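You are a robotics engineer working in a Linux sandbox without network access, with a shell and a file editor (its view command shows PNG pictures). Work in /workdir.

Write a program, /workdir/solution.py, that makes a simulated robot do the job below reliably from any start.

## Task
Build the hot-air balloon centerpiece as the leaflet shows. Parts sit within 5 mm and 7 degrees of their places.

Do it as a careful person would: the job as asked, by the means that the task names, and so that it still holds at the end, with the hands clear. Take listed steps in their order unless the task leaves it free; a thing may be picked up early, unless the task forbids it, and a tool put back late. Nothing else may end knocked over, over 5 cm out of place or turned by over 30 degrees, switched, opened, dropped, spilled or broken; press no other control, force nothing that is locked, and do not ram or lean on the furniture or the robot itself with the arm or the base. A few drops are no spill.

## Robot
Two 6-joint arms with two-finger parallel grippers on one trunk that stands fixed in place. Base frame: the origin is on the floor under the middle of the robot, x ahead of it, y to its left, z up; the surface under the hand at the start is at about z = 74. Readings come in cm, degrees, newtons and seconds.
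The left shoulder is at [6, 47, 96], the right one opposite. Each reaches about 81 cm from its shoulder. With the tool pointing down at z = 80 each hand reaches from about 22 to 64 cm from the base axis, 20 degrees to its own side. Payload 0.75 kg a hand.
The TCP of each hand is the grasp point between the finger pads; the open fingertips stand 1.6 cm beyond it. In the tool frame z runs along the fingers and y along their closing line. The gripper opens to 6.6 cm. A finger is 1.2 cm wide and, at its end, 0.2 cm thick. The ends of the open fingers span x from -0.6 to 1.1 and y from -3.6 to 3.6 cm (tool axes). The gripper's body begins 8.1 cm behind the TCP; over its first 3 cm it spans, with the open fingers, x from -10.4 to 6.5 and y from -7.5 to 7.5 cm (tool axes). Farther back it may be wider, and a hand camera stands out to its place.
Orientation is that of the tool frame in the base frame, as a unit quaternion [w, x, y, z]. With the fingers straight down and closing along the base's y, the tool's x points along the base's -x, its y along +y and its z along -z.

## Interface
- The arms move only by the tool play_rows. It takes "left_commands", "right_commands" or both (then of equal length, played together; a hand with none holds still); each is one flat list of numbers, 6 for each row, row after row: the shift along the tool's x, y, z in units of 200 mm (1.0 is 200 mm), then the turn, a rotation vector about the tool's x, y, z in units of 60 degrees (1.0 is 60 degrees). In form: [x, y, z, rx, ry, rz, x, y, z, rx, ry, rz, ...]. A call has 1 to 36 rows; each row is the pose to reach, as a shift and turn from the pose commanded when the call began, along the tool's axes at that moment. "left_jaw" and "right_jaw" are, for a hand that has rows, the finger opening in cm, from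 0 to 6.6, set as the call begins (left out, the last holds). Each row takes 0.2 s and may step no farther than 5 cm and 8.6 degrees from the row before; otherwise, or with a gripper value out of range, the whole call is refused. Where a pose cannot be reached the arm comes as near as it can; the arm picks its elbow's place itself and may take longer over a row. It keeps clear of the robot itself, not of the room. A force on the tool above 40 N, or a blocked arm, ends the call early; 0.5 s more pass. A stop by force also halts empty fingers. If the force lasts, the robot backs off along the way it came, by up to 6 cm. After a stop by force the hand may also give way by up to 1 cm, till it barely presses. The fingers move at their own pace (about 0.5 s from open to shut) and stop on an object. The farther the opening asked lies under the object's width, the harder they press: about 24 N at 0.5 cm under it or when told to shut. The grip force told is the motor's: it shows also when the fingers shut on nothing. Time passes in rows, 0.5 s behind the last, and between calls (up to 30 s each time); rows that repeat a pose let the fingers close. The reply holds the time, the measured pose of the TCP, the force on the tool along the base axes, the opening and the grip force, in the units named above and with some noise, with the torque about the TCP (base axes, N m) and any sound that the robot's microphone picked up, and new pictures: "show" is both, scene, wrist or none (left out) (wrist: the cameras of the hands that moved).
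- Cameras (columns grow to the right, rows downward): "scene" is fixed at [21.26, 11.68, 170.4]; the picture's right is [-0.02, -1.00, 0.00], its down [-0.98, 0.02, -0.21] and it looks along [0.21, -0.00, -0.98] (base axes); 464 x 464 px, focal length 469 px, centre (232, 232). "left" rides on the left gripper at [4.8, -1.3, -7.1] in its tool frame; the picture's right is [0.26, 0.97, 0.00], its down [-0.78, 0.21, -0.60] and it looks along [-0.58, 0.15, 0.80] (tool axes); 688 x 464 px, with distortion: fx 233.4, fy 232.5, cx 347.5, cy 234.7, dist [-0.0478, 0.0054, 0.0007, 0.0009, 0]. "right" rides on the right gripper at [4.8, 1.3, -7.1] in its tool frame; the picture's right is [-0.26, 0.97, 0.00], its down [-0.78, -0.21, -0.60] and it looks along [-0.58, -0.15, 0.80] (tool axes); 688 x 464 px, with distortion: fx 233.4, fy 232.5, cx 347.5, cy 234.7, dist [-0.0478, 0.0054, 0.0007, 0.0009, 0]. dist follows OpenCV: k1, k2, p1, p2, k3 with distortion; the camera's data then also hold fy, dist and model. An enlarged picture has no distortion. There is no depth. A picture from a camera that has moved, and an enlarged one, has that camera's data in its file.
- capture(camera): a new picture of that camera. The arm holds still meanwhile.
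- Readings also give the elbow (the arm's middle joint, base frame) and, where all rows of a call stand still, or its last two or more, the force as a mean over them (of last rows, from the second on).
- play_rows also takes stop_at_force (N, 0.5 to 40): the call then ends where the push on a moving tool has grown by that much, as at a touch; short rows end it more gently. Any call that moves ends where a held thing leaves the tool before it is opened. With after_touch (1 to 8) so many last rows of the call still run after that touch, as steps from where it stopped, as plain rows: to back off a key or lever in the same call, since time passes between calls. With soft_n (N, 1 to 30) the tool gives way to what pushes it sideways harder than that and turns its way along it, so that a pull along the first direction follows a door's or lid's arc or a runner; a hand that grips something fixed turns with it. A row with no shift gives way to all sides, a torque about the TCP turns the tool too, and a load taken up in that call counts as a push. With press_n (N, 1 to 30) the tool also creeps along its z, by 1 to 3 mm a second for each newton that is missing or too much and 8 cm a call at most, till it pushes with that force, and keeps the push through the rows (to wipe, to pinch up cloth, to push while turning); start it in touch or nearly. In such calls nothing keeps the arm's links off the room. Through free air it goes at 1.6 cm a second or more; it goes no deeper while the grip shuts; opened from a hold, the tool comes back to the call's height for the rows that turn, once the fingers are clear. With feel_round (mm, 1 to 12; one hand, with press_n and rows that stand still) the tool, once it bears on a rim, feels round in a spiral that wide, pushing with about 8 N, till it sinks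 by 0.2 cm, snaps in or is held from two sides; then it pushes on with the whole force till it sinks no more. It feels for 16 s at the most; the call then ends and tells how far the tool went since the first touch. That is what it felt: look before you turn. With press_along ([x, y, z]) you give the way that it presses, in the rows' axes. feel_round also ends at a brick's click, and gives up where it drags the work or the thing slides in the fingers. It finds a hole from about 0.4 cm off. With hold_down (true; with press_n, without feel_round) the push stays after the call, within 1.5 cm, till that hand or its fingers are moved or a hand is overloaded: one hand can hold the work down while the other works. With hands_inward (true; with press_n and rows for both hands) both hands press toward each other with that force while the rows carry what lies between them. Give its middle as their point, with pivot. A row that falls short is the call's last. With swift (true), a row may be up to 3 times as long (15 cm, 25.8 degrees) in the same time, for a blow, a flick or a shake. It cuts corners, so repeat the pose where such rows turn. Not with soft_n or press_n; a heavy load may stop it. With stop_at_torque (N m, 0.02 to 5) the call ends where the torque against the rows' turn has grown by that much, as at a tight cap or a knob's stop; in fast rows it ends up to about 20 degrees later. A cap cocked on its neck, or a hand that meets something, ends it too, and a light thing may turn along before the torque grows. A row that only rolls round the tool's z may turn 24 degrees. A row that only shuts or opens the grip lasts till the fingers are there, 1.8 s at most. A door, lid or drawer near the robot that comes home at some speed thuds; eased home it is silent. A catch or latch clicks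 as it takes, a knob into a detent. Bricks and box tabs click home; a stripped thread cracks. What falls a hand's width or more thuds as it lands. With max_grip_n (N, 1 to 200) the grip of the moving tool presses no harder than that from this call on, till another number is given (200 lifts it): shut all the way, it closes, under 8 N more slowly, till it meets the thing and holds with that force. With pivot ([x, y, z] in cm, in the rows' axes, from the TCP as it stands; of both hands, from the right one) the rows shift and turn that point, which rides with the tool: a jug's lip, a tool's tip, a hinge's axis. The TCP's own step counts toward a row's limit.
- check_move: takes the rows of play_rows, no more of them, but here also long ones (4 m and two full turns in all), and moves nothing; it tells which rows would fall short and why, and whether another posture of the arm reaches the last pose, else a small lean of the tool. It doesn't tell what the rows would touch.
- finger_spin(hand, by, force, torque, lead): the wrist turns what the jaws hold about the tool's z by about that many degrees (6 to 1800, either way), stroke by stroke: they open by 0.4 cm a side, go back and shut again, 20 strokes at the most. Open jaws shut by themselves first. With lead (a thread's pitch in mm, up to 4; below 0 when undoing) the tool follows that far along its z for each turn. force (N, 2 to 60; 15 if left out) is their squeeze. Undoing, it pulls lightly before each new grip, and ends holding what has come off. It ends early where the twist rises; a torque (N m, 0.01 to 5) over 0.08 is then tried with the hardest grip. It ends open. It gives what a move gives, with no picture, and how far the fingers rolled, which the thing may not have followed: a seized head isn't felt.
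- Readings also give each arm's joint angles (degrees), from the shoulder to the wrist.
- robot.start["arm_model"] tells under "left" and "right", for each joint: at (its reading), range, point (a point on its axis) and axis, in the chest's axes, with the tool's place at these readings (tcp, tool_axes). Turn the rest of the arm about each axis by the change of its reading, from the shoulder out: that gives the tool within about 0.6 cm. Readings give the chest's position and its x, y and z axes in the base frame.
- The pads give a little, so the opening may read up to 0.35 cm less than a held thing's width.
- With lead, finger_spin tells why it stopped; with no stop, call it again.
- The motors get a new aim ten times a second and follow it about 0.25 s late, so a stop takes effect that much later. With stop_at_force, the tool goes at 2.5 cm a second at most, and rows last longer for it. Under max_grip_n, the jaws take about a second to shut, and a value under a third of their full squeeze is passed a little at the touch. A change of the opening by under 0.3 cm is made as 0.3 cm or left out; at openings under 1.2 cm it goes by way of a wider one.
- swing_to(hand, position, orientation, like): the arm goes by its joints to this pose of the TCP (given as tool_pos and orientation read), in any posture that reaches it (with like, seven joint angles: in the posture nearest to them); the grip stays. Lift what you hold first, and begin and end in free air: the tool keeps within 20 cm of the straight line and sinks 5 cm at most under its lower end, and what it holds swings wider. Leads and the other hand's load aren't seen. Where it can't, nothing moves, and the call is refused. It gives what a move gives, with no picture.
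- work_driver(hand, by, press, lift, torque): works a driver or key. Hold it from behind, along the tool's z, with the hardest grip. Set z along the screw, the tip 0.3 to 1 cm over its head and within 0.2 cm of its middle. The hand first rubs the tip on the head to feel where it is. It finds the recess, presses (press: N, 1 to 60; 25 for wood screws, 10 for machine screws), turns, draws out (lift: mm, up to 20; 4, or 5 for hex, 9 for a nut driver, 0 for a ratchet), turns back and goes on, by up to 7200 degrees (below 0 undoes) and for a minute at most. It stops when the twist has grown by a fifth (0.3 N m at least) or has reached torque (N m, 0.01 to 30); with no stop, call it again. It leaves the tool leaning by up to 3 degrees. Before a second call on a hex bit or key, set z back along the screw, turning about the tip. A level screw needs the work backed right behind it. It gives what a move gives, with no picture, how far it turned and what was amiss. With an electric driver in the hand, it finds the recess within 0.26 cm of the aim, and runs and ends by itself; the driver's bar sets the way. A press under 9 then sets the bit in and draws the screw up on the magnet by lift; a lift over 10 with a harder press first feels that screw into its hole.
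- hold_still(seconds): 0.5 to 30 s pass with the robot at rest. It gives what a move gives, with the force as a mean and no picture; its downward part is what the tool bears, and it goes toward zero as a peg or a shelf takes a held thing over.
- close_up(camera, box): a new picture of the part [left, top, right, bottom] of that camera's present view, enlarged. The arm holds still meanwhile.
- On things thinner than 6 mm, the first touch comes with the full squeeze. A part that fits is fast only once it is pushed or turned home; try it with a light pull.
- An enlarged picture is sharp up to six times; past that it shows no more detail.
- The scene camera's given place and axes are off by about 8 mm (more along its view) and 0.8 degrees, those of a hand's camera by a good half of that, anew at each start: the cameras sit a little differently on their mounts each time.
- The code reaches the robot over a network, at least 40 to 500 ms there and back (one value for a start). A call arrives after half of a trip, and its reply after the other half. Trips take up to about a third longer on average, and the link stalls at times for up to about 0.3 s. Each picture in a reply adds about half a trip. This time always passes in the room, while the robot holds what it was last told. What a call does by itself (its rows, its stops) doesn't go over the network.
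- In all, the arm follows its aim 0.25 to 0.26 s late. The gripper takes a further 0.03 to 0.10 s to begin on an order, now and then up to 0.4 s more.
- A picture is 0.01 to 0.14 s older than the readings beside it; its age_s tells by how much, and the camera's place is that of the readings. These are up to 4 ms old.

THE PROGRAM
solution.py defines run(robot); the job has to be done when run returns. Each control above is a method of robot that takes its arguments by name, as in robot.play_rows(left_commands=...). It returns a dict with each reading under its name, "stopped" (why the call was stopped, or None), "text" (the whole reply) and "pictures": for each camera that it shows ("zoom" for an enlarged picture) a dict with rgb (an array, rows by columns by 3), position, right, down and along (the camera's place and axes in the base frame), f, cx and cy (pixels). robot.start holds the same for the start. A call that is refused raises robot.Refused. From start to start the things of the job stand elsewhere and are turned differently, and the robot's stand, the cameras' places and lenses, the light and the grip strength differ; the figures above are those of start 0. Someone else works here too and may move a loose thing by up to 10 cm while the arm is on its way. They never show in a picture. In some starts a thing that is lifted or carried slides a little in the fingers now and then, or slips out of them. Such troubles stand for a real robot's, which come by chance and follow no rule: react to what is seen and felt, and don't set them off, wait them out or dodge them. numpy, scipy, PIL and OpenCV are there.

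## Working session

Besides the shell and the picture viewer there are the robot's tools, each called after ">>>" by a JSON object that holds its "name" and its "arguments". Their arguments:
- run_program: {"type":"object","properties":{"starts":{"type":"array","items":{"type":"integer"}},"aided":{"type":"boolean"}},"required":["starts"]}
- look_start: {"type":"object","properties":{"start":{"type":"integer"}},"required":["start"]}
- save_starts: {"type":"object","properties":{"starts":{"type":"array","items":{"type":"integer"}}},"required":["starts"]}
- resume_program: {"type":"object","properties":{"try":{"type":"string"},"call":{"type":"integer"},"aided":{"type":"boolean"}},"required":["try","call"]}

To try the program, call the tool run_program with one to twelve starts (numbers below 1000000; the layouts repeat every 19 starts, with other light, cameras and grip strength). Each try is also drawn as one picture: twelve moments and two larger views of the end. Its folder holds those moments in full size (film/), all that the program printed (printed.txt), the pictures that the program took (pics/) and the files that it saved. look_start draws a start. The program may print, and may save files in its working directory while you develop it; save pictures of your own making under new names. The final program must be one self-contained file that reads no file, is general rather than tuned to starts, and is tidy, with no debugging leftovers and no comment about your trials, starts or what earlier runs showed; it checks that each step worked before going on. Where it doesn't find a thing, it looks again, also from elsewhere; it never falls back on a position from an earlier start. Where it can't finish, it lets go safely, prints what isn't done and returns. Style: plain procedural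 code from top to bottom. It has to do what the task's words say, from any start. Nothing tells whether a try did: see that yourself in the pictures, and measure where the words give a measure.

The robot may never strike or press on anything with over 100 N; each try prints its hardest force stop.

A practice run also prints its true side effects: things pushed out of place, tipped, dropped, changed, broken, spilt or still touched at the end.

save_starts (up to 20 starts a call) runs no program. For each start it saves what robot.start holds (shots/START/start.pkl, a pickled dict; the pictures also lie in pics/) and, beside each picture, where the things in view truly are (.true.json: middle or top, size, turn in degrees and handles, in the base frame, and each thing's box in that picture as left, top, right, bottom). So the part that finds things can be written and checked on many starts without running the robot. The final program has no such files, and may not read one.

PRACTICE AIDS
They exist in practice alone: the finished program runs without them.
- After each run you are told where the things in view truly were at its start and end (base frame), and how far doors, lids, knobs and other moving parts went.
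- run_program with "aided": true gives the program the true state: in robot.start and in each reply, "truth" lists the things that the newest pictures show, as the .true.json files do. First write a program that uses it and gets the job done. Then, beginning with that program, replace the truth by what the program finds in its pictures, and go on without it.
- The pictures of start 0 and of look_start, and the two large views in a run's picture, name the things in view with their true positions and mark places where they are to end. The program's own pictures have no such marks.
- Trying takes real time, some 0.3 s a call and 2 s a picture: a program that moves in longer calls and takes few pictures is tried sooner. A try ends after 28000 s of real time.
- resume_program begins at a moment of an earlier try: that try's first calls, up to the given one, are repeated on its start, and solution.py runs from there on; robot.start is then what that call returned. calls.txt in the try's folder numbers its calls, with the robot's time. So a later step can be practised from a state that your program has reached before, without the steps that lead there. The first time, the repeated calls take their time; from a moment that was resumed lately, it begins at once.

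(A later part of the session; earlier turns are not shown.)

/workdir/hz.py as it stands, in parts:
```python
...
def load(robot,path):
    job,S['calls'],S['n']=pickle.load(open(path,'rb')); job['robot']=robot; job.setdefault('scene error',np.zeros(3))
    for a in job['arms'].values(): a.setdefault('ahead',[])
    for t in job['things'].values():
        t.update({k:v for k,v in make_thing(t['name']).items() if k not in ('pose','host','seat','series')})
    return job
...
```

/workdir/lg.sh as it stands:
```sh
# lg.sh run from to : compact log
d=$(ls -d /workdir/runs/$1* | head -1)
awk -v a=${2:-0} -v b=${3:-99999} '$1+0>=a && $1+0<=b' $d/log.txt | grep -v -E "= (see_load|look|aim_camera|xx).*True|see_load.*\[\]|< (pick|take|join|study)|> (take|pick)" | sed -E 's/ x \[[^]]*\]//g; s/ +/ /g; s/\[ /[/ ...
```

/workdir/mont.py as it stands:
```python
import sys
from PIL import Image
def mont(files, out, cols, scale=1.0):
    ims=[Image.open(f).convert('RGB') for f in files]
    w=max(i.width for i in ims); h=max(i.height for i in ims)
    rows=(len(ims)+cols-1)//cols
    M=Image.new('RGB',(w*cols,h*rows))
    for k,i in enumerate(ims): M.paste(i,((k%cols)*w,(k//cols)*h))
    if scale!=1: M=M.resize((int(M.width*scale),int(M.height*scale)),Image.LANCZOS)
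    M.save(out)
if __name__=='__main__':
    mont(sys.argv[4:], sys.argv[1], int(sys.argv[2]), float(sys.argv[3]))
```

```bash
cd /workdir; ls runs | tail -14; grep -h stand_back runs/030*/log.txt | cut -c1-150; sh lg.sh 030*start55 495 540 200 | head -120
```

```text
029_start39
029_start43
030_start40
030_start41
030_start42
030_start44
030_start45
030_start46
030_start47
030_start49
030_start52
030_start55
030_start56
030_start57
 730 2408.6 = stand_back  -> []  [4.7s]
 602 1779.5 = stand_back  -> []  [10.6s]
 559 1605.8 = stand_back  -> []  [3.5s]
 701 2031.8 = stand_back  -> []  
 602 1585.0 = stand_back  -> [straw 1]  [7.5s]
 556 1652.8 = stand_back  -> []  [3.2s]
 859 2549.5 = stand_back  -> []  [6.7s]
 492 1448.2 = stand_back  -> [board]  [6.1s]
 580 1638.5 = stand_back  -> []  
496 fit [170, 171] straw 2 0.89 0.58 err [-0.1 -0.12 -0.12] tilt 1.0/1 | basket 0.86 0.68 err [-0.09 -0.16 -0.05] yaw 0.6 tilt 0.3/0
496 = lower left basket <[-2.8 -2.8 4.] y140 t0> 3.00 right -> True 
498 = set_jaw left 2.60 -> None at [30.57 0.95 84.05] F [3.2, -4.8, -0.3] gap 2.58 
499 = let_go left -> None at [30.57 0.64 88.77] F [2.8, -4.6, -0.9] gap 2.58 
499 < insert -> True [8.2s]
500 = travel right [-10.13 -13.08 100.56 -3.91 92.75 4.16] -> True at [34.76 -52.86 107.66] F [-2.1, 0.8, -1.6] gap 6.59 
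501 = travel left [59.98 8.6 119.21 3.09 21.23 -1.35] -> True at [27.86 8.26 89.38] F [1.0, -3.3, 0.1] gap 2.58 
502 fit [172] straw 2 0.82 0.62 err [-0.09 -0.29 -0.09] tilt 0.9/0 | basket 0.92 0.75 err [-0.09 -0.15 0.03] yaw 0.5 tilt 0.3/0
502 fit [172] straw 2 0.78 0.65 err [-0.05 -0.35 -0.11] tilt 0.5/0 | basket 0.92 0.75 err [-0.09 -0.15 0.03] yaw 0.5 tilt 0.3/0
502 = inspect left straw 2 basket <[-2.8 -2.8 1.] y0 t0> -> True 
502 !! OK straw 2
502 SAVED s4 call 502
502 > join straw 3 basket <[2.8 2.8 1.] y0 t0> 3.00
503 = travel left [-12.44 -11.14 98.26 1.11 91.9 1.03] -> True at [34.71 52.66 107.92] F [-2.2, -0.2, -1.0] gap 2.58 
504 fit [173] collar 1.00 1.00 err [-0.13 0.13 -0.05] yaw 0.1 tilt 0.6/0
505 = plan_carry straw 3 ('left', '<[-0.3 -0. 9.1] y0 t180>', 0.9, '<[48.68 31.65 74.6] y161 t0>', '<[38.28 3.24 75.05] y130 t0>') [0.1s]
506 = travel left [19.31 26.03 88.85 1.11 64.14 1.43] -> True at [48.83 31.54 87.62] F [-1.9, 0.9, -1.6] gap 2.58 
507 fit [175] straw 3 0.30 0.77 err [0.01 -0.02 0.01] tilt 0.1/4
507 fit [175] straw 3 0.27 0.77 err [0.03 -0.02 0.01] tilt 0.0/4
507 fit [175] straw 3 0.40 0.77 err [-0.7 0.04 -0.01] tilt 0.1/4
507 fit [175] straw 3 0.50 0.74 err [-0.72 0.04 -0.05] tilt 0.2/4
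507 = look left straw 3 2.00 -> False 
507 = approach left straw 3 [<[-0.3 -0. 9.1] y0 t180> 0.90 2.60] -> False 
508 fit [176] straw 3 0.25 0.77 err [0.02 -0.02 0.02] tilt 0.1/4
508 fit [176] straw 3 0.27 0.77 err [0.03 -0.03 0.01] tilt 0.1/4
508 fit [176] straw 3 0.27 0.77 err [0.03 -0.03 0.01] tilt 0.1/4
508 fit [176] straw 3 0.40 0.74 err [-0.69 0.03 -0.03] tilt 0.1/4
508 = look left straw 3 -> False 
508 > locate straw 3
509 = travel left [17.77 11.9 98.09 1.72 58.05 -1.26] -> True at [47.68 32.5 94.38] F [1.9, -1.1, -1.0] gap 2.58 
510 fit [177] straw 3 0.35 0.77 err [0.01 -0.11 0.02] tilt 0.1/4
510 fit [177] straw 3 0.42 0.77 err [-0.75 0.09 -0.] tilt 0.2/4
510 fit [177] straw 3 0.48 0.77 err [-0.75 0.11 0.01] tilt 0.0/4
510 fit [177] straw 3 0.42 0.77 err [-0.75 0.09 -0.] tilt 0.2/4
510 = look left straw 3 3.50 -> False 
511 = travel left [26.6 12.47 103.8 -0.65 61.5 53.63] -> True at [41.59 29.55 90.7] F [-0.2, 0.9, -0.5] gap 2.58 
512 fit [178] straw 3 0.36 0.69 err [0.01 0.33 0.01] tilt 0.1/4
512 fit [178] straw 3 0.58 0.69 err [-0.77 0.02 0.01] tilt 0.1/4
512 fit [178] straw 3 0.58 0.69 err [-0.76 0.03 -0.] tilt 0.1/4
512 fit [178] straw 3 0.58 0.69 err [-0.77 0.02 0.01] tilt 0.1/4
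512 = look left straw 3 3.50 -> False 
512 > locate straw stand
513 = travel left [23.17 10.78 105.9 -0.33 51.41 8.5] -> True at [44.62 30.4 91.41] F [-0.8, 0.4, 0.5] gap 2.58 
514 fit [179] straw stand 0.61 0.90 
514 fit [179] straw stand 0.61 0.90 
514 fit [179] straw stand 0.61 0.90 
514 fit [179] straw stand 0.61 0.90 
514 < locate -> None [3.1s]
515 = travel left [17.89 11.89 98.26 1.47 57.88 0.] -> True at [47.56 33.17 93.99] F [1.0, -0.8, -0.3] gap 2.58 
516 fit [180] straw 3 0.27 0.76 err [-0.1 -0.1 -0.07] tilt 0.1/4
516 fit [180] straw 3 0.28 0.86 err [2.34 -1.38 -0.08] tilt 0.1/4
516 fit [180] straw 3 0.45 0.73 err [-0.71 0.02 -0.1] tilt 0.1/4
516 fit [180] straw 3 0.34 0.85 err [2.3 -1.48 -0.08] tilt 0.1/4
516 = look left straw 3 3.50 -> False 
517 = travel left [26.74 12.69 103.65 -0.68 61.47 54.82] -> True at [41.6 29.24 90.56] F [2.5, -1.1, -0.3] gap 2.58 
518 fit [181] straw 3 0.41 0.73 err [-0.21 0.19 -0.07] tilt 0.3/4
518 fit [181] straw 3 0.41 0.71 err [-1.26 -0.37 -0.1] tilt 0.0/4
518 fit [181] straw 3 0.80 0.75 err [-0.67 -0.02 -0.07] tilt 0.7/4
518 < locate -> None [24.7s]
519 = travel left [-12.44 -11.14 98.26 1.11 91.9 1.03] -> True at [34.99 52.95 108.08] F [2.6, 1.0, 2.2] gap 2.58 
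520 = plan_carry straw 3 ('left', '<[0.3 0. 9.1] y0 t180>', 0.9, '<[48.25 31.42 74.53] y-19 t1>', '<[38.28 3.24 75.05] y-50 t0>') [0.1s]
521 = travel left [19.38 25.07 90.6 1.68 62.91 1.27] -> True at [48.37 31.15 87.64] F [-3.3, 1.9, -0.7] gap 2.58 
522 fit [183] straw 3 0.52 0.77 err [-0.68 -0. -0.08] tilt 0.7/4
522 fit [183] straw 3 0.52 0.77 err [-0.68 -0. -0.08] tilt 0.7/4
522 fit [183] straw 3 0.52 0.77 err [-0.68 -0. -0.08] tilt 0.7/4
522 fit [183] straw 3 0.52 0.77 err [-0.68 -0. -0.08] tilt 0.7/4
522 = look left straw 3 2.00 -> False 
522 = approach left straw 3 [<[0.3 0. 9.1] y0 t180> 0.90 2.60] -> False 
523 fit [184] straw 3 0.52 0.77 err [-0.69 -0. -0.07] tilt 0.7/4
523 fit [184] straw 3 0.50 0.77 err [-0.69 -0. -0.07] tilt 0.7/4
523 fit [184] straw 3 0.50 0.77 err [-0.69 -0. -0.07] tilt 0.7/4
523 fit [184] straw 3 0.50 0.77 err [-0.69 -0. -0.07] tilt 0.7/4
523 = look left straw 3 -> False 
523 > locate straw 3
524 = travel left [18.26 11.26 99.13 1.51 57.64 -0.23] -> True at [47.37 32.83 94.26] F [2.4, -1.0, 0.5] gap 2.58 
525 fit [185] straw 3 0.44 0.76 err [-0.68 -0.04 -0.09] tilt 0.7/4
525 fit [185] straw 3 0.20 0.86 err [2.51 -1.3 -0.07] tilt 0.8/4
525 fit [185] straw 3 0.42 0.77 err [-0.68 -0.04 -0.09] tilt 0.7/4
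525 fit [185] straw 3 0.20 0.86 err [2.51 -1.3 -0.07] tilt 0.8/4
525 = look left straw 3 3.50 -> False 
526 = travel left [31.02 8.43 108.31 -13.96 54.68 65.44] -> True at [42.12 29.7 92.1] F [-1.4, 1.3, -0.5] gap 2.58 
527 fit [186] straw 3 0.71 0.72 err [-0.66 -0.04 -0.06] tilt 0.8/4
527 fit [186] straw 3 0.24 0.69 err [1.54 0.92 -0.07] tilt 0.7/4
527 fit [186] straw 3 0.71 0.72 err [-0.66 -0.04 -0.06] tilt 0.8/4
527 fit [186] straw 3 0.44 0.46 err [1.81 0.04 -0.08] tilt 0.7/4
527 < locate -> None [11.1s]
528 = travel left [-12.44 -11.14 98.26 1.11 91.9 1.03] -> True at [34.84 52.95 107.83] F [-0.5, -1.1, -0.4] gap 2.58 
529 = plan_carry straw 3 ('left', '<[0.11 -0. 9.12] y180 t165>', 0.9, '<[48.27 31.4 74.54] y161 t1>', '<[38.28 3.24 75.05] y130 t0>') [0.4s]
530 = travel left [19.31 15.02 108.61 2.12 39.82 0.88] -> True at [47.27 31.77 87.43] F [1.6, -0.3, 0.5] gap 2.58 
531 fit [188] straw 3 0.48 0.76 err [-0.67 -0.03 -0.05] tilt 0.8/4
531 fit [188] straw 3 0.22 0.73 err [1.06 -0.39 -0.09] tilt 0.8/4
531 fit [188] straw 3 0.47 0.76 err [-0.68 -0.03 -0.05] tilt 0.8/4
531 fit [188] straw 3 0.28 0.76 err [1.57 -0.53 -0.04] tilt 0.8/4
531 = look left straw 3 2.00 -> False 
531 = approach left straw 3 [<[0.11 -0. 9.12] y180 t165> 0.90 2.60] -> False 
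532 fit [189] straw 3 0.45 0.76 err [-0.68 -0.02 -0.06] tilt 0.7/4
532 fit [189] straw 3 0.45 0.76 err [-0.69 -0.02 -0.04] tilt 0.8/4
532 fit [189] straw 3 0.43 0.76 err [-0.68 -0.03 -0.06] tilt 0.7/4
532 fit [189] straw 3 0.45 0.76 err [-0.68 -0.02 -0.05] tilt 0.7/4
532 = look left straw 3 -> False 
532 > locate straw 3
533 = travel left [18.15 11.31 99.04 1.75 57.68 -1.37] -> True at [46.98 32.88 94.15] F [-3.4, -0.1, -1.2] gap 2.58 
534 fit [190] straw 3 0.42 0.77 err [-0.67 -0.03 -0.08] tilt 0.8/4
534 fit [190] straw 3 0.30 0.92 err [2.7 -1.26 -0.07] tilt 0.9/4
534 fit [190] straw 3 0.42 0.77 err [-0.66 0.04 -0.06] tilt 0.7/4
534 fit [190] straw 3 0.30 0.92 err [2.7 -1.26 -0.07] tilt 0.9/4
534 = look left straw 3 3.50 -> False 
535 = travel left [30.85 8.21 108.61 -13.82 54.35 64.3] -> True at [42.44 29.91 91.96] F [-1.0, 1.0, -0.6] gap 2.58 
536 fit [191] straw 3 0.74 0.72 err [-0.66 -0.05 -0.07] tilt 0.9/4
536 fit [191] straw 3 0.35 0.69 err [1.62 0.94 -0.07] tilt 0.9/4
536 fit [191] straw 3 0.76 0.72 err [-0.66 -0.05 -0.07] tilt 0.9/4
536 fit [191] straw 3 0.33 0.69 err [1.59 0.93 -0.06] tilt 0.9/4
536 < locate -> None [11.3s]
537 = travel left [-12.44 -11.14 98.26 1.11 91.9 1.03] -> True at [34.94 53.09 107.86] F [-0.3, 0.1, 1.1] gap 2.58 
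538 = plan_carry straw 3 ('left', '<[-0.11 0. 9.12] y0 t165>', 0.9, '<[48.28 31.39 74.53] y-19 t1>', '<[38.28 3.24 75.05] y-50 t0>') [0.3s]
539 = travel left [19.3 15. 108.68 2.16 39.71 0.87] -> True at [47.18 31.76 87.4] F [2.0, -1.6, 0.1] gap 2.58 
540 fit [193] straw 3 0.42 0.76 err [-0.68 -0.02 -0.06] tilt 1.0/4
540 fit [193] straw 3 0.21 0.73 err [0.99 -0.28 -0.1] tilt 0.9/4
540 fit [193] straw 3 0.42 0.76 err [-0.68 -0.01 -0.06] tilt 1.0/4
540 fit [193] straw 3 0.32 0.76 err [1.47 -0.38 -0.05] tilt 0.9/4
```

```bash
cd /workdir; grep -n "tilt [0-9.]*/[1-9]" runs/030_start55/log.txt | grep straw | head -5 | cut -c1-200; sh lg.sh 030*start55 541 600 170 | grep -v " fit " | head -60; python3 mont.py tmp/m.png 3 0.6 runs/030_start55/v175.jpg runs/030_start55/v181.jpg runs/030_start55/v186.jpg
```

```text
840: 433 1365.2       fit [151, 152] straw 1 sh 0.78 vw 0.88 x [ 0.08  0.   -0.03  0.25 -2.26 -0.  ] err [-0.07 -0.14 -0.03] yaw 0.0 tilt 19.3/19 | basket sh 0.92 vw 0.79 x [ 0.   -0.04  0.01 -0.02 -0
843: 438 1371.8       fit [153, 154] straw 1 sh 0.79 vw 0.88 x [ 0.1  -0.06  0.04 -0.   -0.28  0.13] err [-0.04 -0.14 -0.06] yaw 0.0 tilt 18.1/18 | basket sh 0.90 vw 0.78 x [ 0.    0.03 -0.01 -0.05 -0
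847: 447 1391.5       fit [155, 156] straw 1 sh 0.88 vw 0.71 x [ 0.12 -0.08  0.02 -0.32  0.06  0.15] err [-0.1  -0.08 -0.09] yaw 0.0 tilt 0.5/1 | basket sh 0.89 vw 0.76 x [-0.05 -0.   -0.02  0.02  0.0
891: 474 1470.8       fit [164, 165] straw 2 sh 0.92 vw 0.95 x [ 0.07  0.08 -0.14  0.21 -0.61 -0.01] err [-0.17 -0.09  0.02] yaw 0.0 tilt 18.2/18 | basket sh 0.94 vw 0.78 x [ 0.02  0.06 -0.03  0.02  0
894: 479 1476.8       fit [166, 167] straw 2 sh 0.88 vw 0.95 x [ 0.13 -0.04 -0.07 -0.01 -0.1  -0.02] err [-0.15 -0.09  0.04] yaw 0.0 tilt 17.9/17 | basket sh 0.93 vw 0.74 x [ 0.01 -0.   -0.01  0.07 -0
541 = look left straw 3 -> False 
541 > locate straw 3
542 = travel left [18.28 11.3 99.07 1.52 57.66 -0.24] -> True at [47.34 32.78 94.15] F [1.0, -0.7, -1.2] gap 2.58 
543 = look left straw 3 3.50 -> False 
544 = travel left [31.03 8.46 108.27 -13.96 54.69 65.41] -> True at [42.31 29.69 91.91] F [0.8, 0.3, -0.2] gap 2.58 
545 < locate -> None [10.8s]
546 = travel left [-12.44 -11.14 98.26 1.11 91.9 1.03] -> True at [34.64 53.02 107.91] F [-1.2, -0.9, -1.5] gap 2.58 
547 = plan_carry straw 3 ('left', '<[0.69 0. 8.97] y0 t165>', 0.9, '<[48.29 31.41 74.53] y-19 t1>', '<[38.28 3.24 75.05] y-150 t0>') [0.8s]
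548 = travel left [19.32 37.79 70.24 1.69 85.28 1.35] -> True at [49.81 30.99 87.59] F [-3.5, 0.6, -0.6] gap 2.58 
549 = look left straw 3 2.00 -> False 
549 = approach left straw 3 [<[0.69 0. 8.97] y0 t165> 0.90 2.60] -> False 
550 = look left straw 3 -> False 
550 > locate straw 3
551 = travel left [18.25 11.3 99.08 1.52 57.65 -0.24] -> True at [47.17 32.69 94.07] F [-0.2, 0.4, -0.7] gap 2.58 
552 = look left straw 3 3.50 -> False 
553 = travel left [31. 8.46 108.28 -13.96 54.68 65.41] -> True at [42.44 29.57 91.98] F [-0.1, 0.4, -0.9] gap 2.58 
554 < locate -> None [9.0s]
555 = travel left [-12.44 -11.14 98.26 1.11 91.9 1.03] -> True at [34.77 52.9 107.94] F [0.2, 0.1, -0.9] gap 2.58 
556 = plan_carry straw 3 ('left', '<[-0.69 -0. 8.97] y180 t165>', 0.9, '<[48.33 31.37 74.52] y161 t1>', '<[38.28 3.24 75.05] y30 t0>') [0.5s]
557 = travel left [19.32 37.81 70.21 1.72 85.22 1.37] -> True at [50.13 31.04 87.35] F [2.8, -1.7, 0.0] gap 2.58 
558 = look left straw 3 2.00 -> False 
558 = approach left straw 3 [<[-0.69 -0. 8.97] y180 t165> 0.90 2.60] -> False 
559 = look left straw 3 -> False 
559 > locate straw 3
560 = travel left [18.15 11.41 98.93 1.75 57.69 -1.38] -> True at [47.07 32.71 93.89] F [0.8, -0.5, -1.3] gap 2.58 
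561 = look left straw 3 3.50 -> False 
562 = travel left [30.83 8.3 108.51 -13.81 54.35 64.28] -> True at [42.52 29.78 92.09] F [1.6, -0.3, 0.8] gap 2.58 
563 < locate -> None [8.0s]
564 = travel left [-12.44 -11.14 98.26 1.11 91.9 1.03] -> True at [34.74 53.12 108.06] F [-0.7, -0.9, -0.6] gap 2.58 
565 = plan_carry straw 3 ('left', '<[0.3 0. 9.1] y0 t180>', 0.9, '<[48.32 31.38 74.51] y-19 t1>', '<[38.28 3.24 75.05] y-50 t0>') [0.5s]
566 = travel left [19.3 24.85 91.02 1.85 62.33 1.26] -> True at [48.31 31.08 87.65] F [-1.5, 0.8, -0.1] gap 2.58 
567 = look left straw 3 2.00 -> False 
567 = approach left straw 3 [<[0.3 0. 9.1] y0 t180> 0.90 2.60] -> False 
568 = look left straw 3 -> False 
568 > locate straw 3
569 = travel left [18.27 11.35 99.04 1.52 57.63 -0.24] -> True at [47.05 32.7 93.81] F [0.8, -1.0, -0.7] gap 2.58 
570 = look left straw 3 3.50 -> False 
571 = travel left [31.02 8.52 108.24 -13.96 54.65 65.41] -> True at [42.24 30.07 91.87] F [-2.9, 2.4, -1.8] gap 2.58 
572 < locate -> None [7.9s]
573 = travel left [-12.44 -11.14 98.26 1.11 91.9 1.03] -> True at [35. 53.24 108.12] F [1.7, 0.3, 1.1] gap 2.58 
574 = plan_carry straw 3 ('left', '<[-1.03 -0. 8.74] y180 t150>', 0.9, '<[43.62 31.57 74.43] y161 t1>', '<[38.28 3.24 75.05] y-130 t0>') [0.8s]
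575 = travel left [21. 43.46 65.17 2.19 99.8 3.26] -> True at [46.46 30.39 86.56] F [-5.2, 2.4, -0.7] gap 2.58 
578 = settle left <[45.62 30.9 85.44] y-18 t151> True at [45.63 30.92 85.34] F [3.5, -0.6, -1.2] gap 2.58 
579 = settle left <[44.41 31.31 83.17] y-18 t151> True at [44.49 31.34 83.27] F [4.8, -1.3, -0.7] gap 2.58 
580 = approach left straw 3 [<[-1.03 -0. 8.74] y180 t150> 0.90 2.60] -> True 
581 = set_jaw left 0 20 -> None at [44.51 31.33 83.27] F [2.4, -0.8, 0.1] gap 0.87 
582 along <[44.51 31.33 87.27] y-18 t151> miss [-0.16 0.03 0.15 -0.14 0.11 -0.02] at [44.35 31.36 87.42] F [-3.7, 1.1, -0.2] gap 0.87 
582 > insert left basket <[2.8 2.8 1.] y-100 t0> 3.00
583 = travel left [37.08 30.21 90.08 49.58 56.7 57.62] -> True at [38.01 6.97 88.77] F [-3.3, 2.6, 0.2] gap 0.87 [6.5s]
584 = travel right [48.91 23.74 110.18 98.99 19.66 -115.76] -> True at [36.98 -2.79 88.33] F [0.9, 1.2, -1.6] gap 6.59 
584 > enter left basket <[2.8 2.8 4.] y-100 t0> [-0.5 -0.87 0.] right [0. 0. 0.]
588 = settle left <[38.18 6.14 87.] y92 t135> [-3.99 0.23 7.85] 0.15 3 -> True at [38.17 6.2 86.85] F [1.3, -0.6, -1.5] gap 0.87 
598 = settle left <[38.24 6.08 86.75] y91 t136> [-3.93 0.25 7.91] 0.07 8 -> True at [38.26 6.05 86.77] F [0.8, -0.6, -1.3] gap 0.87 
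600 along <[39.02 3.88 85.98] y51 t147> miss [0.12 0.01 0.61 -0.68 0.29 0.4] at [39.14 3.89 86.59] F [4.1, -2.4, 7.7] gap 0.87 
```

View /workdir/tmp/m.png

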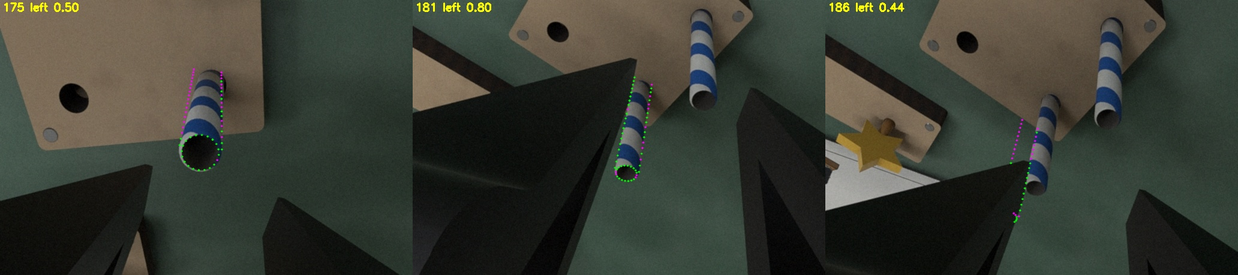

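```bash
cd /workdir; cat > tmp/q1.py <<'E'
import pickle,glob,sys
for d in sorted(glob.glob('/workdir/runs/0[23][09]_start*')):
    if not ('029' in d or '030' in d): continue
    last={}
    out=[]
    for f in sorted(glob.glob(d+'/w*.pkl')):
        V=pickle.load(open(f,'rb'))
        for t in V['truth'] or []:
            if 'blue straw' in t['name'] and abs(t['centre'][2]-79.4)<0.12 :
                tl=t.get('tilt',0) or 0
                if tl!=last.get(t['name'],0): out.append((f[-7:-4],t['name'][-8:],tl,t['centre']))
                last[t['name']]=tl
    print(d[-11:],out)
E
python3 tmp/q1.py | cut -c1-400
```

```text
029_start29 []
029_start30 []
029_start31 []
029_start32 []
029_start33 []
029_start34 []
029_start35 []
029_start36 []
029_start37 []
029_start38 []
029_start39 []
029_start43 []
030_start40 []
030_start41 []
030_start42 []
030_start44 []
030_start45 []
030_start46 []
030_start47 []
030_start49 []
030_start52 []
030_start55 [('062', 'ue straw', 4, [48.9, 31.5, 79.4]), ('062', 'ue straw', 0, [43.9, 26.4, 79.4]), ('063', 'ue straw', 4, [48.9, 31.5, 79.4]), ('063', 'ue straw', 0, [43.9, 26.4, 79.4]), ('064', 'ue straw', 4, [48.9, 31.5, 79.4]), ('064', 'ue straw', 0, [43.9, 26.4, 79.4]), ('065', 'ue straw', 4, [48.9, 31.5, 79.4]), ('065', 'ue straw', 0, [43.9, 26.4, 79.4]), ('066', 'ue straw', 4, [48.9, 31.5,
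030_start56 []
030_start57 []
```

```bash
cd /workdir; grep -n -E "\[0?(5[5-9]|6[0-2])[],]" runs/030_start55/log.txt | cut -c1-120 | head; sh lg.sh 030*start55 60 215 170 | grep -v " fit " | head -90
```

```text
230: 122  316.0   fit [55] collar sh 1.00 vw 1.00 x [ 0.08  0.26 -0.01 -0.09  0.   -0.51] err [-0.13  0.13 -0.05] yaw 0.
234: 123  316.0   fit [56] basket sh 1.00 vw 1.00 x [ 0.03  0.3  -0.   -0.27 -0.01 -0.49] err [-0.09  0.22  0.  ] yaw -0
235: 124  316.0   fit [57] cup sh 0.98 vw 1.00 x [ 0.07  0.03  0.01  0.09 -0.05  0.  ] err [-0.25  0.07  0.01] yaw 0.0 t
236: 125  316.0   fit [58] collar sh 1.00 vw 1.00 x [ 0.08  0.26 -0.01 -0.09  0.   -0.51] err [-0.13  0.13 -0.05] yaw 0.
241: 128  324.4       fit [60] board sh 0.87 vw 0.86 x [-0.02  0.01 -0.01 -0.02 -0.05 -0.04] err [-0.3   0.16 -0.01] yaw
245: 134  333.5       fit [61] board sh 0.89 vw 0.86 x [ 0.01 -0.   -0.02 -0.05 -0.   -0.  ] err [-0.29  0.16 -0.03] yaw
61 = set_jaw left 4.00 -> None at [29.17 12.97 75.97] F [-0.3, 0.7, -0.4] gap 3.98 
62 = let_go left -> None at [29.1 12.92 80.82] F [1.6, -1.8, -1.3] gap 3.98 
62 < set_down -> None 
62 > locate collar
63 = travel left [50.3 20.08 104.63 1.27 54.34 11.99] -> True at [31.58 15.35 84.97] F [-1.7, 0.0, -1.1] gap 3.98 
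64 < locate -> None 
65 = travel left [-12.37 -11.36 98.57 1.27 91.84 1.19] -> True at [34.89 52.74 108.18] F [-0.7, 0.6, 0.0] gap 3.98 
69 = plan_carry basket ('left', '<[-0.36 -3.07 4.24] y-0 t156>', 2.05, '<[51.43 5.64 74.] y-45 t0>', '<[34.5 2. 74.] y-30 t0>') [0.2s]
70 = travel left [44.93 42.22 75.69 1.21 37.14 1.8] -> True at [47.48 4.32 81.82] F [1.2, -3.0, -0.9] gap 3.98 
73 = settle left <[48.24 4.37 80.56] y-44 t156> True at [48.19 4.41 80.37] F [-2.1, 2.3, -0.4] gap 3.98 
77 = settle left <[48.99 3.63 78.18] y-44 t156> True at [49.05 3.65 78.13] F [-0.8, 0.7, -0.3] gap 3.98 
78 = approach left basket [<[-0.36 -3.07 4.24] y-0 t156> 2.05 4.00] -> True 
79 = set_jaw left 0 30 -> None at [49.11 3.69 78.19] F [1.6, -1.5, -0.1] gap 2.23 
80 along <[49.11 3.69 82.19] y-43 t156> miss [-0.35 0.48 -1.48 1.44 1.19 0.32] at [48.75 4.17 80.71] F [2.2, -1.9, -5.7] gap 2.21 
80 > set_down left <[34.5 2. 74.] y-30 t0>
81 = travel left [65.28 37.57 88.32 -21.72 35.55 52.76] -> True at [32.64 0.03 79.81] F [-0.9, 0.8, -3.6] gap 2.21 
83 along <[32.66 -0.59 78.02] y-34 t157> miss [0.17 0.07 0.16 -0.18 -0.16 -0.11] at [32.82 -0.51 78.17] F [0.1, 0.0, -0.1] gap 2.21 
85 = set_jaw left 4.00 -> None at [32.83 -0.48 78.19] F [-0.8, 0.0, -0.1] gap 4.0 
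86 = let_go left -> None at [31.69 0.19 82.82] F [2.1, -4.6, -0.6] gap 4.0 
86 < set_down -> None 
86 > locate basket
87 = travel left [58.1 26.99 78.05 -0.03 63.07 8.25] -> True at [33.55 3.05 92.63] F [1.3, 0.3, -0.8] gap 4.0 
88 < locate -> None 
89 = travel left [-12.37 -11.36 98.57 1.27 91.84 1.19] -> True at [34.74 52.52 108.25] F [-1.4, -0.7, -0.1] gap 4.0 
92 < place_basket -> None [8.1s]
92 > study left basket [[0 15 18 ..] [0 10 17 ..] [0 10 17 ..] ..]
93 = travel left [57.42 46.21 55.81 1.26 82.02 1.55] -> True at [34.72 1.77 86.25] F [-3.5, 5.3, -0.5] gap 4.0 
94 = take_fix left basket -> True err [-0.11 -0.02 0.] tilt 0.0/0 trust 0.95 
95 = travel left [70.11 39.94 76.86 -35.39 62.45 -60.91] -> True at [34.05 1.2 84.32] F [0.7, -3.1, -0.5] gap 4.0 
96 = take_fix left basket -> True err [-0.1 -0.06 0.] yaw -0.0 tilt 0.0/0 trust 0.96 
98 = travel left [47.78 42.77 67.61 22.54 72.65 48.39] -> True at [35.74 3.22 85.08] F [1.2, -2.3, 0.2] gap 4.0 
99 = take_fix left basket -> True err [-0.09 -0.06 0.] yaw -0.1 tilt 0.0/0 trust 0.95 
100 = travel left [64.5 31.42 87.47 -12.87 50.61 56.61] -> True at [31.3 2.91 84.49] F [1.3, -1.5, -0.7] gap 4.0 
101 = take_fix left basket -> True err [-0.1 -0.06 0.] yaw -0.1 tilt 0.0/0 trust 0.97 
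102 = travel left [46.63 38.69 76.31 23.28 62.62 -31.89] -> True at [36.41 4.48 84.37] F [-1.4, 2.2, 0.4] gap 4.0 
103 = take_fix left basket -> True err [-0.09 -0.05 0.] yaw -0.1 tilt 0.0/0 trust 0.94 
104 = travel left [57.48 21.88 111.96 1.41 15.21 1.47] -> True at [32.1 5.87 83.71] F [0.8, -2.1, -0.3] gap 4.0 
105 = take_fix left basket -> True err [-0.1 -0.03 0.] yaw 0.1 tilt 0.0/0 trust 0.90 
105 > study right basket [[0 15 18 ..] [0 10 17 ..] [0 10 17 ..] ..]
106 = travel left [-12.39 -11.42 98.54 1.11 91.9 1.23] -> True at [34.72 52.68 107.99] F [-0.1, 0.6, -1.5] gap 4.0 
107 = travel right [59.67 56.44 37.42 -3.78 91.6 1.86] -> True at [34.82 1.29 85.82] F [-4.3, -6.7, -0.5] gap 6.59 
108 = take_fix right basket -> True err [-0.11 -0.07 0.] yaw 0.1 tilt 0.0/0 trust 0.97 
109 = travel right [52.44 53.23 47.75 10.85 84.77 41.31] -> True at [36.61 -1.02 84.09] F [1.7, 2.3, 0.0] gap 6.59 
110 = take_fix right basket -> True err [-0.12 -0.08 0.] yaw 0.1 tilt 0.0/0 trust 0.98 
111 = travel right [70.98 47.5 59.73 -25.6 71.9 -58.25] -> True at [31.92 2.11 84.49] F [-1.0, -2.7, -0.3] gap 6.59 
112 = take_fix right basket -> True err [-0.1 -0.08 0.] yaw 0.2 tilt 0.0/0 trust 0.97 
113 = travel right [49.8 45.09 65.1 17.5 68.06 -28.63] -> True at [37.23 -1.75 83.91] F [4.3, 4.3, -1.4] gap 6.59 
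114 = take_fix right basket -> True err [-0.1 -0.08 0.] yaw 0.2 tilt 0.0/0 trust 0.95 
115 = travel right [65.43 36.25 79.33 -17. 54.66 54.63] -> True at [32.48 -1.14 84.83] F [1.1, 2.6, -1.1] gap 6.59 
116 = take_fix right basket -> True err [-0.1 -0.09 0.] yaw 0.2 tilt 0.0/0 trust 0.96 
117 = travel right [59.48 27.96 107.05 -2.7 18.19 0.94] -> True at [31.8 -5.15 80.78] F [1.5, 1.2, -0.7] gap 6.59 
118 = take_fix right basket -> True err [-0.11 -0.09 0.] yaw 0.2 tilt 0.0/0 trust 0.87 
118 > place_basket 
119 = travel right [-10.13 -13.08 100.56 -3.91 92.75 4.16] -> True at [34.76 -52.92 107.78] F [-1.7, 1.2, -0.2] gap 6.59 
122 < place_basket -> None 
122 SAVED s0 call 122
122 > join board basket <[0. -6.5 0.5] y0 t0> 1.10
126 = plan_carry board ('left', '<[-0.11 0. 5.52] y0 t165>', 0.3, '<[57.22 18.35 74.7] y-89 t0>', '<[31.38 -3.53 74.5] y-30 t0>') [0.1s]
127 = travel left [23.27 49.71 54.66 15.72 69.12 -68.9] -> True at [57.07 19.14 84.15] F [-4.3, 2.7, 0.4] gap 2.21 
131 = settle left <[57.19 19.14 82.72] y-89 t165> True at [57.29 19.14 82.85] F [2.9, -1.5, 0.7] gap 2.21 
133 = settle left <[57.2 18.47 80.21] y-89 t165> True at [57.16 18.52 80.3] F [-5.0, 2.3, -0.7] gap 2.21 
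134 = approach left board [<[-0.11 0. 5.52] y0 t165> 0.30 2.20] -> True 
135 = set_jaw left 0 20 -> None at [57.25 18.51 80.36] F [-0.9, 0.8, -0.5] gap 0.29 
136 along <[57.25 18.51 84.36] y-89 t165> miss [-0.02 -0.08 -0.54 0.34 0.36 -0.05] at [57.23 18.43 83.81] F [2.6, -1.2, -0.6] gap 0.29 
136 > insert left basket <[0. -6.5 0.5] y-0 t0> 1.10
138 !! DROP board 0.16 <[55.22 16. 79.62] y-84 t4>
140 = set_jaw left 0 20 -> None at [52.04 12.34 84.82] F [1.9, -0.9, -0.3] gap 0.0 
140 = travel left [74.77 42.96 72.87 -32.54 57.46 61.05] -> False at [52.04 12.34 84.82] F [1.9, -0.9, -0.3] gap 0.0 
140 < insert -> False 
140 > set_down left
142 = set_jaw left 2.20 -> None at [52.13 12.3 84.82] F [6.0, -3.6, 0.5] gap 2.2 
143 = let_go left -> None at [51.93 12.88 89.57] F [5.7, -3.3, 0.1] gap 2.2 
143 < set_down -> None 
143 > locate board
143 > recover board
144 = travel left [-12.44 -11.14 98.26 1.11 91.9 1.03] -> True at [34.77 52.86 108.13] F [-2.2, -1.0, -1.7] gap 2.2 
145 = changed_places -> [[53.5 32. 74.] [57.75 18.75 74.]] 
145 > hunt board [53.5 32. 74.]
146 = travel left [16.04 33.59 69.32 1.14 75.11 -0.02] -> True at [54.78 32.37 90.72] F [-5.9, 1.3, -2.0] gap 2.2 
148 = travel left [27.49 20.54 96.84 -14.56 54.94 69.52] -> True at [48.37 29.63 89.07] F [3.2, -1.7, -1.2] gap 2.2 
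150 = travel left [12.28 25.61 85.6 4.69 64.05 -40.18] -> True at [52.05 35.37 89.62] F [4.1, -1.0, 0.6] gap 2.2 
151 < hunt -> True [22.4s]
151 < recover -> None [22.6s]
151 < locate -> None [22.6s]
152 = travel left [-12.44 -11.14 98.26 1.11 91.9 1.03] -> True at [34.73 53.02 108.04] F [1.2, 0.2, 0.0] gap 2.2 
156 = plan_carry board None [0.2s]
156 = plan_carry board ('left', '<[0. 1.7 2.4] y-90 t90>', 4.9, '<[54.82 35.91 74.11] y-16 t90>', '<[48. 2.8 74.2] y180 t90>') [0.2s]
156 = plan_detour board [[0 <[31.38 -3.53 74.5] y-30 t0>]] [] -> [left [<[0. 1.7 2.4] y-90 t90> 4.90 6.60] <[54.82 35.91 74.11] y-16 t90> ..] [19.4s]
157 = travel left [14.92 40. 80.73 1.62 57.37 -90.99] -> True at [54.39 33.33 80.02] F [2.6, -1.5, -0.6] gap 6.58 
160 = settle left <[54.04 33.66 78.43] y26 t179> True at [53.96 33.75 78.36] F [0.3, -1.1, -0.7] gap 6.58 
```

```bash
cd /workdir; sh lg.sh 030*start47 420 445 200 | head -50; echo; sh lg.sh 030*start44 240 262 200 | head -60
```

```text
420 along <[32.88 6.53 85.53] y-42 t176> miss [0.17 -0.08 0.09 -0.11 -0.08 -0.09] at [33.04 6.45 85.62] F [0.5, 0.0, -0.6] gap 0.88 
421 along <[32.98 6.49 84.92] y-42 t176> miss [0.06 -0.03 0.03 -0.06 0.17 -0.03] at [33.04 6.46 84.95] F [-0.1, 0.4, -0.7] gap 0.88 
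422 along <[32.96 6.5 84.25] y-42 t176> miss [0.16 -0.05 0.2 -0.36 -0.23 -0.13] at [33.12 6.45 84.45] F [-0.3, 1.9, 0.5] gap 0.88 
423 along <[33.03 6.47 84.04] y-42 t176> miss [0.14 -0.07 0.37 -0.54 -0.17 0.03] at [33.17 6.4 84.4] F [-1.8, 2.2, 1.2] gap 0.88 
425 fit [158, 159] straw 4 0.79 0.51 err [0.17 0.18 -0.12] tilt 2.2/2 | basket 0.85 0.64 err [0.22 0.2 -0.04] yaw 0.4 tilt 0.6/0
425 = lower left basket <[-2.8 2.8 4.] y160 t0> 3.00 right -> True 
427 = set_jaw left 2.60 -> None at [33.12 6.35 84.45] F [-0.8, 1.0, -0.6] gap 2.58 
428 = let_go left -> None at [32.87 6.31 89.41] F [1.6, -3.2, 0.1] gap 2.58 
428 < insert -> True [10.6s]
429 = travel right [-10.92 -12.01 99.35 -2.77 93.67 7.1] -> True at [35.08 -52.85 108.13] F [3.2, -1.2, 2.9] gap 6.58 
430 = travel left [54.05 6.66 117.28 0.1 27.75 -6.9] -> True at [31.71 11.53 91.53] F [-1.2, 2.0, -1.1] gap 2.58 
431 fit [160] straw 4 0.91 0.68 err [0.2 0.18 -0.17] tilt 1.0/0 | basket 0.84 0.63 err [0.18 0.23 0.01] yaw 0.4 tilt 0.4/0
431 fit [160] straw 4 0.59 0.71 err [0.22 0.14 0.36] tilt 2.3/0 | basket 0.84 0.63 err [0.18 0.23 0.01] yaw 0.4 tilt 0.4/0
431 = inspect left straw 4 basket <[-2.8 2.8 1.] y0 t0> -> True 
431 !! OK straw 4
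431 SAVED s6 call 431
431 > join collar basket <[0. 0. 9.7] y0 t0> 0.90
432 = travel left [-10.12 -10.83 98.16 -2.64 95.31 -1.2] -> True at [34.89 52.61 108.07] F [0.9, 0.0, 1.1] gap 2.58 
433 fit [161] collar 1.00 1.00 err [0.29 0.21 0.01] yaw -0.3 tilt 0.2/0
434 = plan_carry collar ('right', '<[0.3 2.97 2.15] y0 t180>', 2.05, '<[34.24 -19.7 74.] y100 t0>', '<[33.9 2.89 83.72] y150 t0>') [0.4s]
435 = travel right [47.72 21.1 115.24 -2.77 44.67 -45.95] -> True at [31.2 -19.47 80.32] F [0.7, 1.6, -1.0] gap 4.17 
436 fit [163] collar 0.01 0.90 err [5.45 -6.49 0.] yaw 3.7 tilt 0.0/0
436 fit [163] collar 0.09 0.82 err [4.05 -5.01 0.] yaw 8.1 tilt 0.0/0
436 fit [163] collar 0.06 0.86 err [4.16 -5.44 0.02] yaw 8.2 tilt 0.0/0
436 fit [163] collar 0.09 0.82 err [4.04 -5.01 0.] yaw 8.1 tilt 0.0/0
436 = look right collar 2.00 -> False 
436 = approach right collar [<[0.3 2.97 2.15] y0 t180> 2.05 4.00] -> False 
437 fit [164] collar 0.01 0.89 err [5.53 -6.49 0.] yaw 3.5 tilt 0.0/0
437 fit [164] collar 0.03 0.88 err [4.27 -5.94 -0.] yaw 7.9 tilt 0.0/0
437 fit [164] collar 0.04 0.86 err [4.15 -5.44 0.02] yaw 8.1 tilt 0.0/0
437 fit [164] collar 0.04 0.86 err [4.15 -5.44 0.02] yaw 8.1 tilt 0.0/0
437 = look right collar -> False 
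437 > locate collar
438 = travel right [41.38 16.91 109.09 -2.77 55.02 -19.37] -> True at [35.25 -21.44 85.53] F [2.0, 1.7, -0.6] gap 4.17 
439 fit [165] collar 0.01 0.91 err [5.45 -6.58 -0.] yaw 3.6 tilt 0.0/0
439 fit [165] collar 0.04 0.84 err [2.26 -5.41 -0.] yaw 4.1 tilt 0.0/0
439 fit [165] collar 0.03 0.81 err [4.88 -5.52 -0.] yaw 5.6 tilt 0.0/0
439 fit [165] collar 0.04 0.84 err [2.03 -5.47 -0.01] yaw 4.3 tilt 0.0/0
439 = look right collar 3.50 -> False 
440 = travel right [32.99 22.14 103.14 9.77 62.1 -36.65] -> True at [36.84 -22.74 84.55] F [-3.1, -2.6, -0.2] gap 4.17 
441 fit [166] collar 0.00 0.86 err [5.44 -6.5 0.] yaw 3.7 tilt 0.0/0
441 fit [166] collar 0.11 0.57 err [3.9 -2.86 0.01] yaw -4.7 tilt 0.0/0
441 fit [166] collar 0.00 0.81 err [4.69 -5.83 0.] yaw 5.7 tilt 0.0/0
441 fit [166] collar 0.09 0.56 err [3.9 -2.86 0.01] yaw -4.6 tilt 0.0/0
441 = look right collar 3.50 -> False 
441 > recover collar
442 = travel right [-10.92 -12.01 99.35 -2.77 93.67 7.1] -> True at [35.03 -53.32 107.83] F [0.1, -0.3, 1.3] gap 4.17 
443 = changed_places -> [[28.75 -12.5 74.]] 
443 > hunt collar [28.75 -12.5 74.]
444 = travel right [54.92 21.07 90.12 -3.2 79.82 4.45] -> True at [30.17 -14. 91.19] F [-0.1, 0.9, -0.3] gap 4.17 

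240 fit [94] board 0.68 1.00 err [0.19 -0.14 0.18] yaw -180.0 tilt 90.2/90
240 fit [94] board 0.68 1.00 err [0.19 -0.14 0.18] yaw -180.0 tilt 90.2/90
240 fit [94] board 0.68 1.00 err [0.19 -0.14 0.18] yaw -180.0 tilt 90.2/90
240 fit [94] board 0.68 1.00 err [0.19 -0.14 0.18] yaw -180.0 tilt 90.2/90
241 = travel left [-10.97 -12.82 100.44 -2.58 91.61 3.13] -> True at [34.65 54.01 107.53] F [-2.6, -0.6, -2.3] gap 6.59 
242 = plan_carry board ('left', '<[0. 1.36 6.36] y-90 t118>', 4.9, '<[50.46 9.8 74.39] y-135 t90>', '<[33.03 0.78 74.5] y-28 t0>') [0.2s]
243 = travel left [39.15 29.95 108.47 7.95 12.91 166.84] -> True at [44.41 15.05 79.48] F [-0.7, 0.1, -0.8] gap 6.59 
244 fit [96] board 0.70 1.00 err [0.15 -0.13 0.17] yaw 180.0 tilt 90.2/90
244 fit [96] board 0.70 1.00 err [0.15 -0.13 0.17] yaw 180.0 tilt 90.2/90
244 fit [96] board 0.70 1.00 err [0.15 -0.13 0.17] yaw 180.0 tilt 90.2/90
244 fit [96] board 0.70 1.00 err [0.15 -0.13 0.17] yaw 180.0 tilt 90.2/90
246 = settle left <[45.03 15.16 78.01] y136 t152> True at [45.03 15.14 78.02] F [-1.6, 1.9, -0.8] gap 6.59 
250 = settle left <[45.9 14.3 75.72] y136 t152> True at [45.98 14.27 75.82] F [-0.1, 0.9, 0.2] gap 6.59 
251 fit [97] board 0.55 1.00 err [0.16 -0.13 0.14] yaw 180.0 tilt 90.2/90
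251 fit [97] board 0.55 1.00 err [0.16 -0.13 0.15] yaw 180.0 tilt 90.2/90
251 fit [97] board 0.55 1.00 err [0.16 -0.13 0.14] yaw 180.0 tilt 90.2/90
251 fit [97] board 0.55 1.00 err [0.16 -0.13 0.14] yaw 180.0 tilt 90.2/90
251 = approach left board [<[0. 1.36 6.36] y-90 t118> 4.90 6.60] -> True 
252 along <[45.95 14.13 75.26] y136 t152> miss [0.14 0.08 0.52 -0.36 0.1 0.38] at [46.1 14.2 75.78] F [-8.1, 6.0, 11.2] gap 6.58 
253 = set_jaw left 0 20 -> None at [46.22 14.21 75.78] F [-1.1, 2.2, 3.4] gap 4.87 
254 !! STOPPED stopped in row 2 (left hand): the held thing left the tool; the commanded pose is now the measured one
254 along <[46.22 14.21 79.78] y136 t151> miss [-0.13 0.11 -3.86 0.48 0.11 0.06] at [46.09 14.33 75.92] F [-0.1, 0.5, 3.3] gap 1.06 stopped in row 2 (left hand): the held thing left the tool; the comm
256 = set_jaw left 6.60 -> None at [46.07 14.37 75.97] F [-0.5, -0.7, 0.7] gap 6.59 
257 = let_go left -> None at [44.89 16.11 80.22] F [2.5, -0.3, -0.7] gap 6.59 
257 > locate board
257 > recover board
257 = travel left [-10.97 -12.82 100.44 -2.58 91.61 3.13] -> False at [44.89 16.11 80.22] F [2.5, -0.3, -0.7] gap 6.59 
257 = travel left [-10.97 -12.82 100.44 -2.58 91.61 3.13] -> False at [44.89 16.11 80.22] F [2.5, -0.3, -0.7] gap 6.59 
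258 = changed_places -> [[46.25 24.25 74.] [36.25 45.75 74.] [49.25 11.75 74.]] 
258 > hunt board [46.25 24.25 74.]
258 = travel left [29.59 31.67 76. -2.58 81.56 2.21] -> False at [44.89 16.11 80.22] F [2.5, -0.3, -0.7] gap 6.59 
258 = travel left [29.59 38.02 68.64 -2.58 95.57 2.21] -> False at [44.89 16.11 80.22] F [2.5, -0.3, -0.7] gap 6.59 
258 = travel left [29.59 26.3 82.76 -2.58 69.18 2.21] -> False at [44.89 16.11 80.22] F [2.5, -0.3, -0.7] gap 6.59 
258 = travel left [29.94 26.61 82.24 -2.31 69.41 -12.53] -> False at [44.89 16.11 80.22] F [2.5, -0.3, -0.7] gap 6.59 
258 = aim_camera left arr(8, 3) -29.49 10 21.20 0 [board] -> False 
258 = travel left [38.29 18.49 102.55 -4.58 57.17 61.94] -> False at [44.89 16.11 80.22] F [2.5, -0.3, -0.7] gap 6.59 
258 = travel left [42.16 15.4 105.86 -19.19 52.1 74.03] -> False at [44.89 16.11 80.22] F [2.5, -0.3, -0.7] gap 6.59 
258 = travel left [39.41 11.94 111.03 -16.84 46.39 55.73] -> False at [44.89 16.11 80.22] F [2.5, -0.3, -0.7] gap 6.59 
258 = travel left [45.82 22.23 96.16 -24.42 64.72 51.1] -> False at [44.89 16.11 80.22] F [2.5, -0.3, -0.7] gap 6.59 
258 = aim_camera left arr(8, 3) 20.51 35 21.20 0 [board] -> False 
258 = travel left [18.15 17.1 103.26 13.73 52.71 -68.14] -> False at [44.89 16.11 80.22] F [2.5, -0.3, -0.7] gap 6.59 
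258 = travel left [21.87 20.27 99.73 -0.62 58.18 -56.49] -> False at [44.89 16.11 80.22] F [2.5, -0.3, -0.7] gap 6.59 
258 = travel left [13.84 23.52 94.99 19.33 64.45 -46.31] -> False at [44.89 16.11 80.22] F [2.5, -0.3, -0.7] gap 6.59 
258 = travel left [20.74 10.55 114.14 12.57 37.85 -93.97] -> False at [44.89 16.11 80.22] F [2.5, -0.3, -0.7] gap 6.59 
258 = aim_camera left arr(8, 3) -79.49 35 21.20 0 [board] -> False 
258 < hunt -> False 
258 > hunt board [36.25 45.75 74.]
258 = travel left [1.95 -7.82 118.67 -2.57 67.38 1.67] -> False at [44.89 16.11 80.22] F [2.5, -0.3, -0.7] gap 6.59 
258 = travel left [2. -2.61 115.25 -2.67 76.59 1.74] -> False at [44.89 16.11 80.22] F [2.5, -0.3, -0.7] gap 6.59 
258 = travel left [2.03 3.29 112.07 -2.76 86.87 1.8] -> False at [44.89 16.11 80.22] F [2.5, -0.3, -0.7] gap 6.59 
258 = travel left [2.06 -7.46 118.29 -2.29 67.44 -13.33] -> False at [44.89 16.11 80.22] F [2.5, -0.3, -0.7] gap 6.59 
258 = aim_camera left arr(8, 3) -2.39 10 21.20 0 [board] -> False 
258 = travel left [24.63 -10.42 130.43 -4.87 59.14 90.48] -> False at [44.89 16.11 80.22] F [2.5, -0.3, -0.7] gap 6.59 
258 = travel left [37.16 -10.46 129.01 -30.13 67.76 113.47] -> False at [44.89 16.11 80.22] F [2.5, -0.3, -0.7] gap 6.59 
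258 = travel left [42.84 -5.23 126.99 -34.59 69.76 48.9] -> False at [44.89 16.11 80.22] F [2.5, -0.3, -0.7] gap 6.59 
258 = travel left [38.39 -20.55 138.79 -33.86 60.08 59.52] -> False at [44.89 16.11 80.22] F [2.5, -0.3, -0.7] gap 6.59 
258 = aim_camera left arr(8, 3) 47.61 35 21.20 0 [board] -> False 
258 = travel left [-12.73 -20.54 133.23 11.83 56.98 -54.57] -> False at [44.89 16.11 80.22] F [2.5, -0.3, -0.7] gap 6.59 
258 = travel left [-13.23 -22.64 135.36 13.7 56.16 -100.06] -> False at [44.89 16.11 80.22] F [2.5, -0.3, -0.7] gap 6.59 
258 = travel left [-40.95 -21.83 126.71 23.93 77.32 -97.2] -> False at [44.89 16.11 80.22] F [2.5, -0.3, -0.7] gap 6.59 
```

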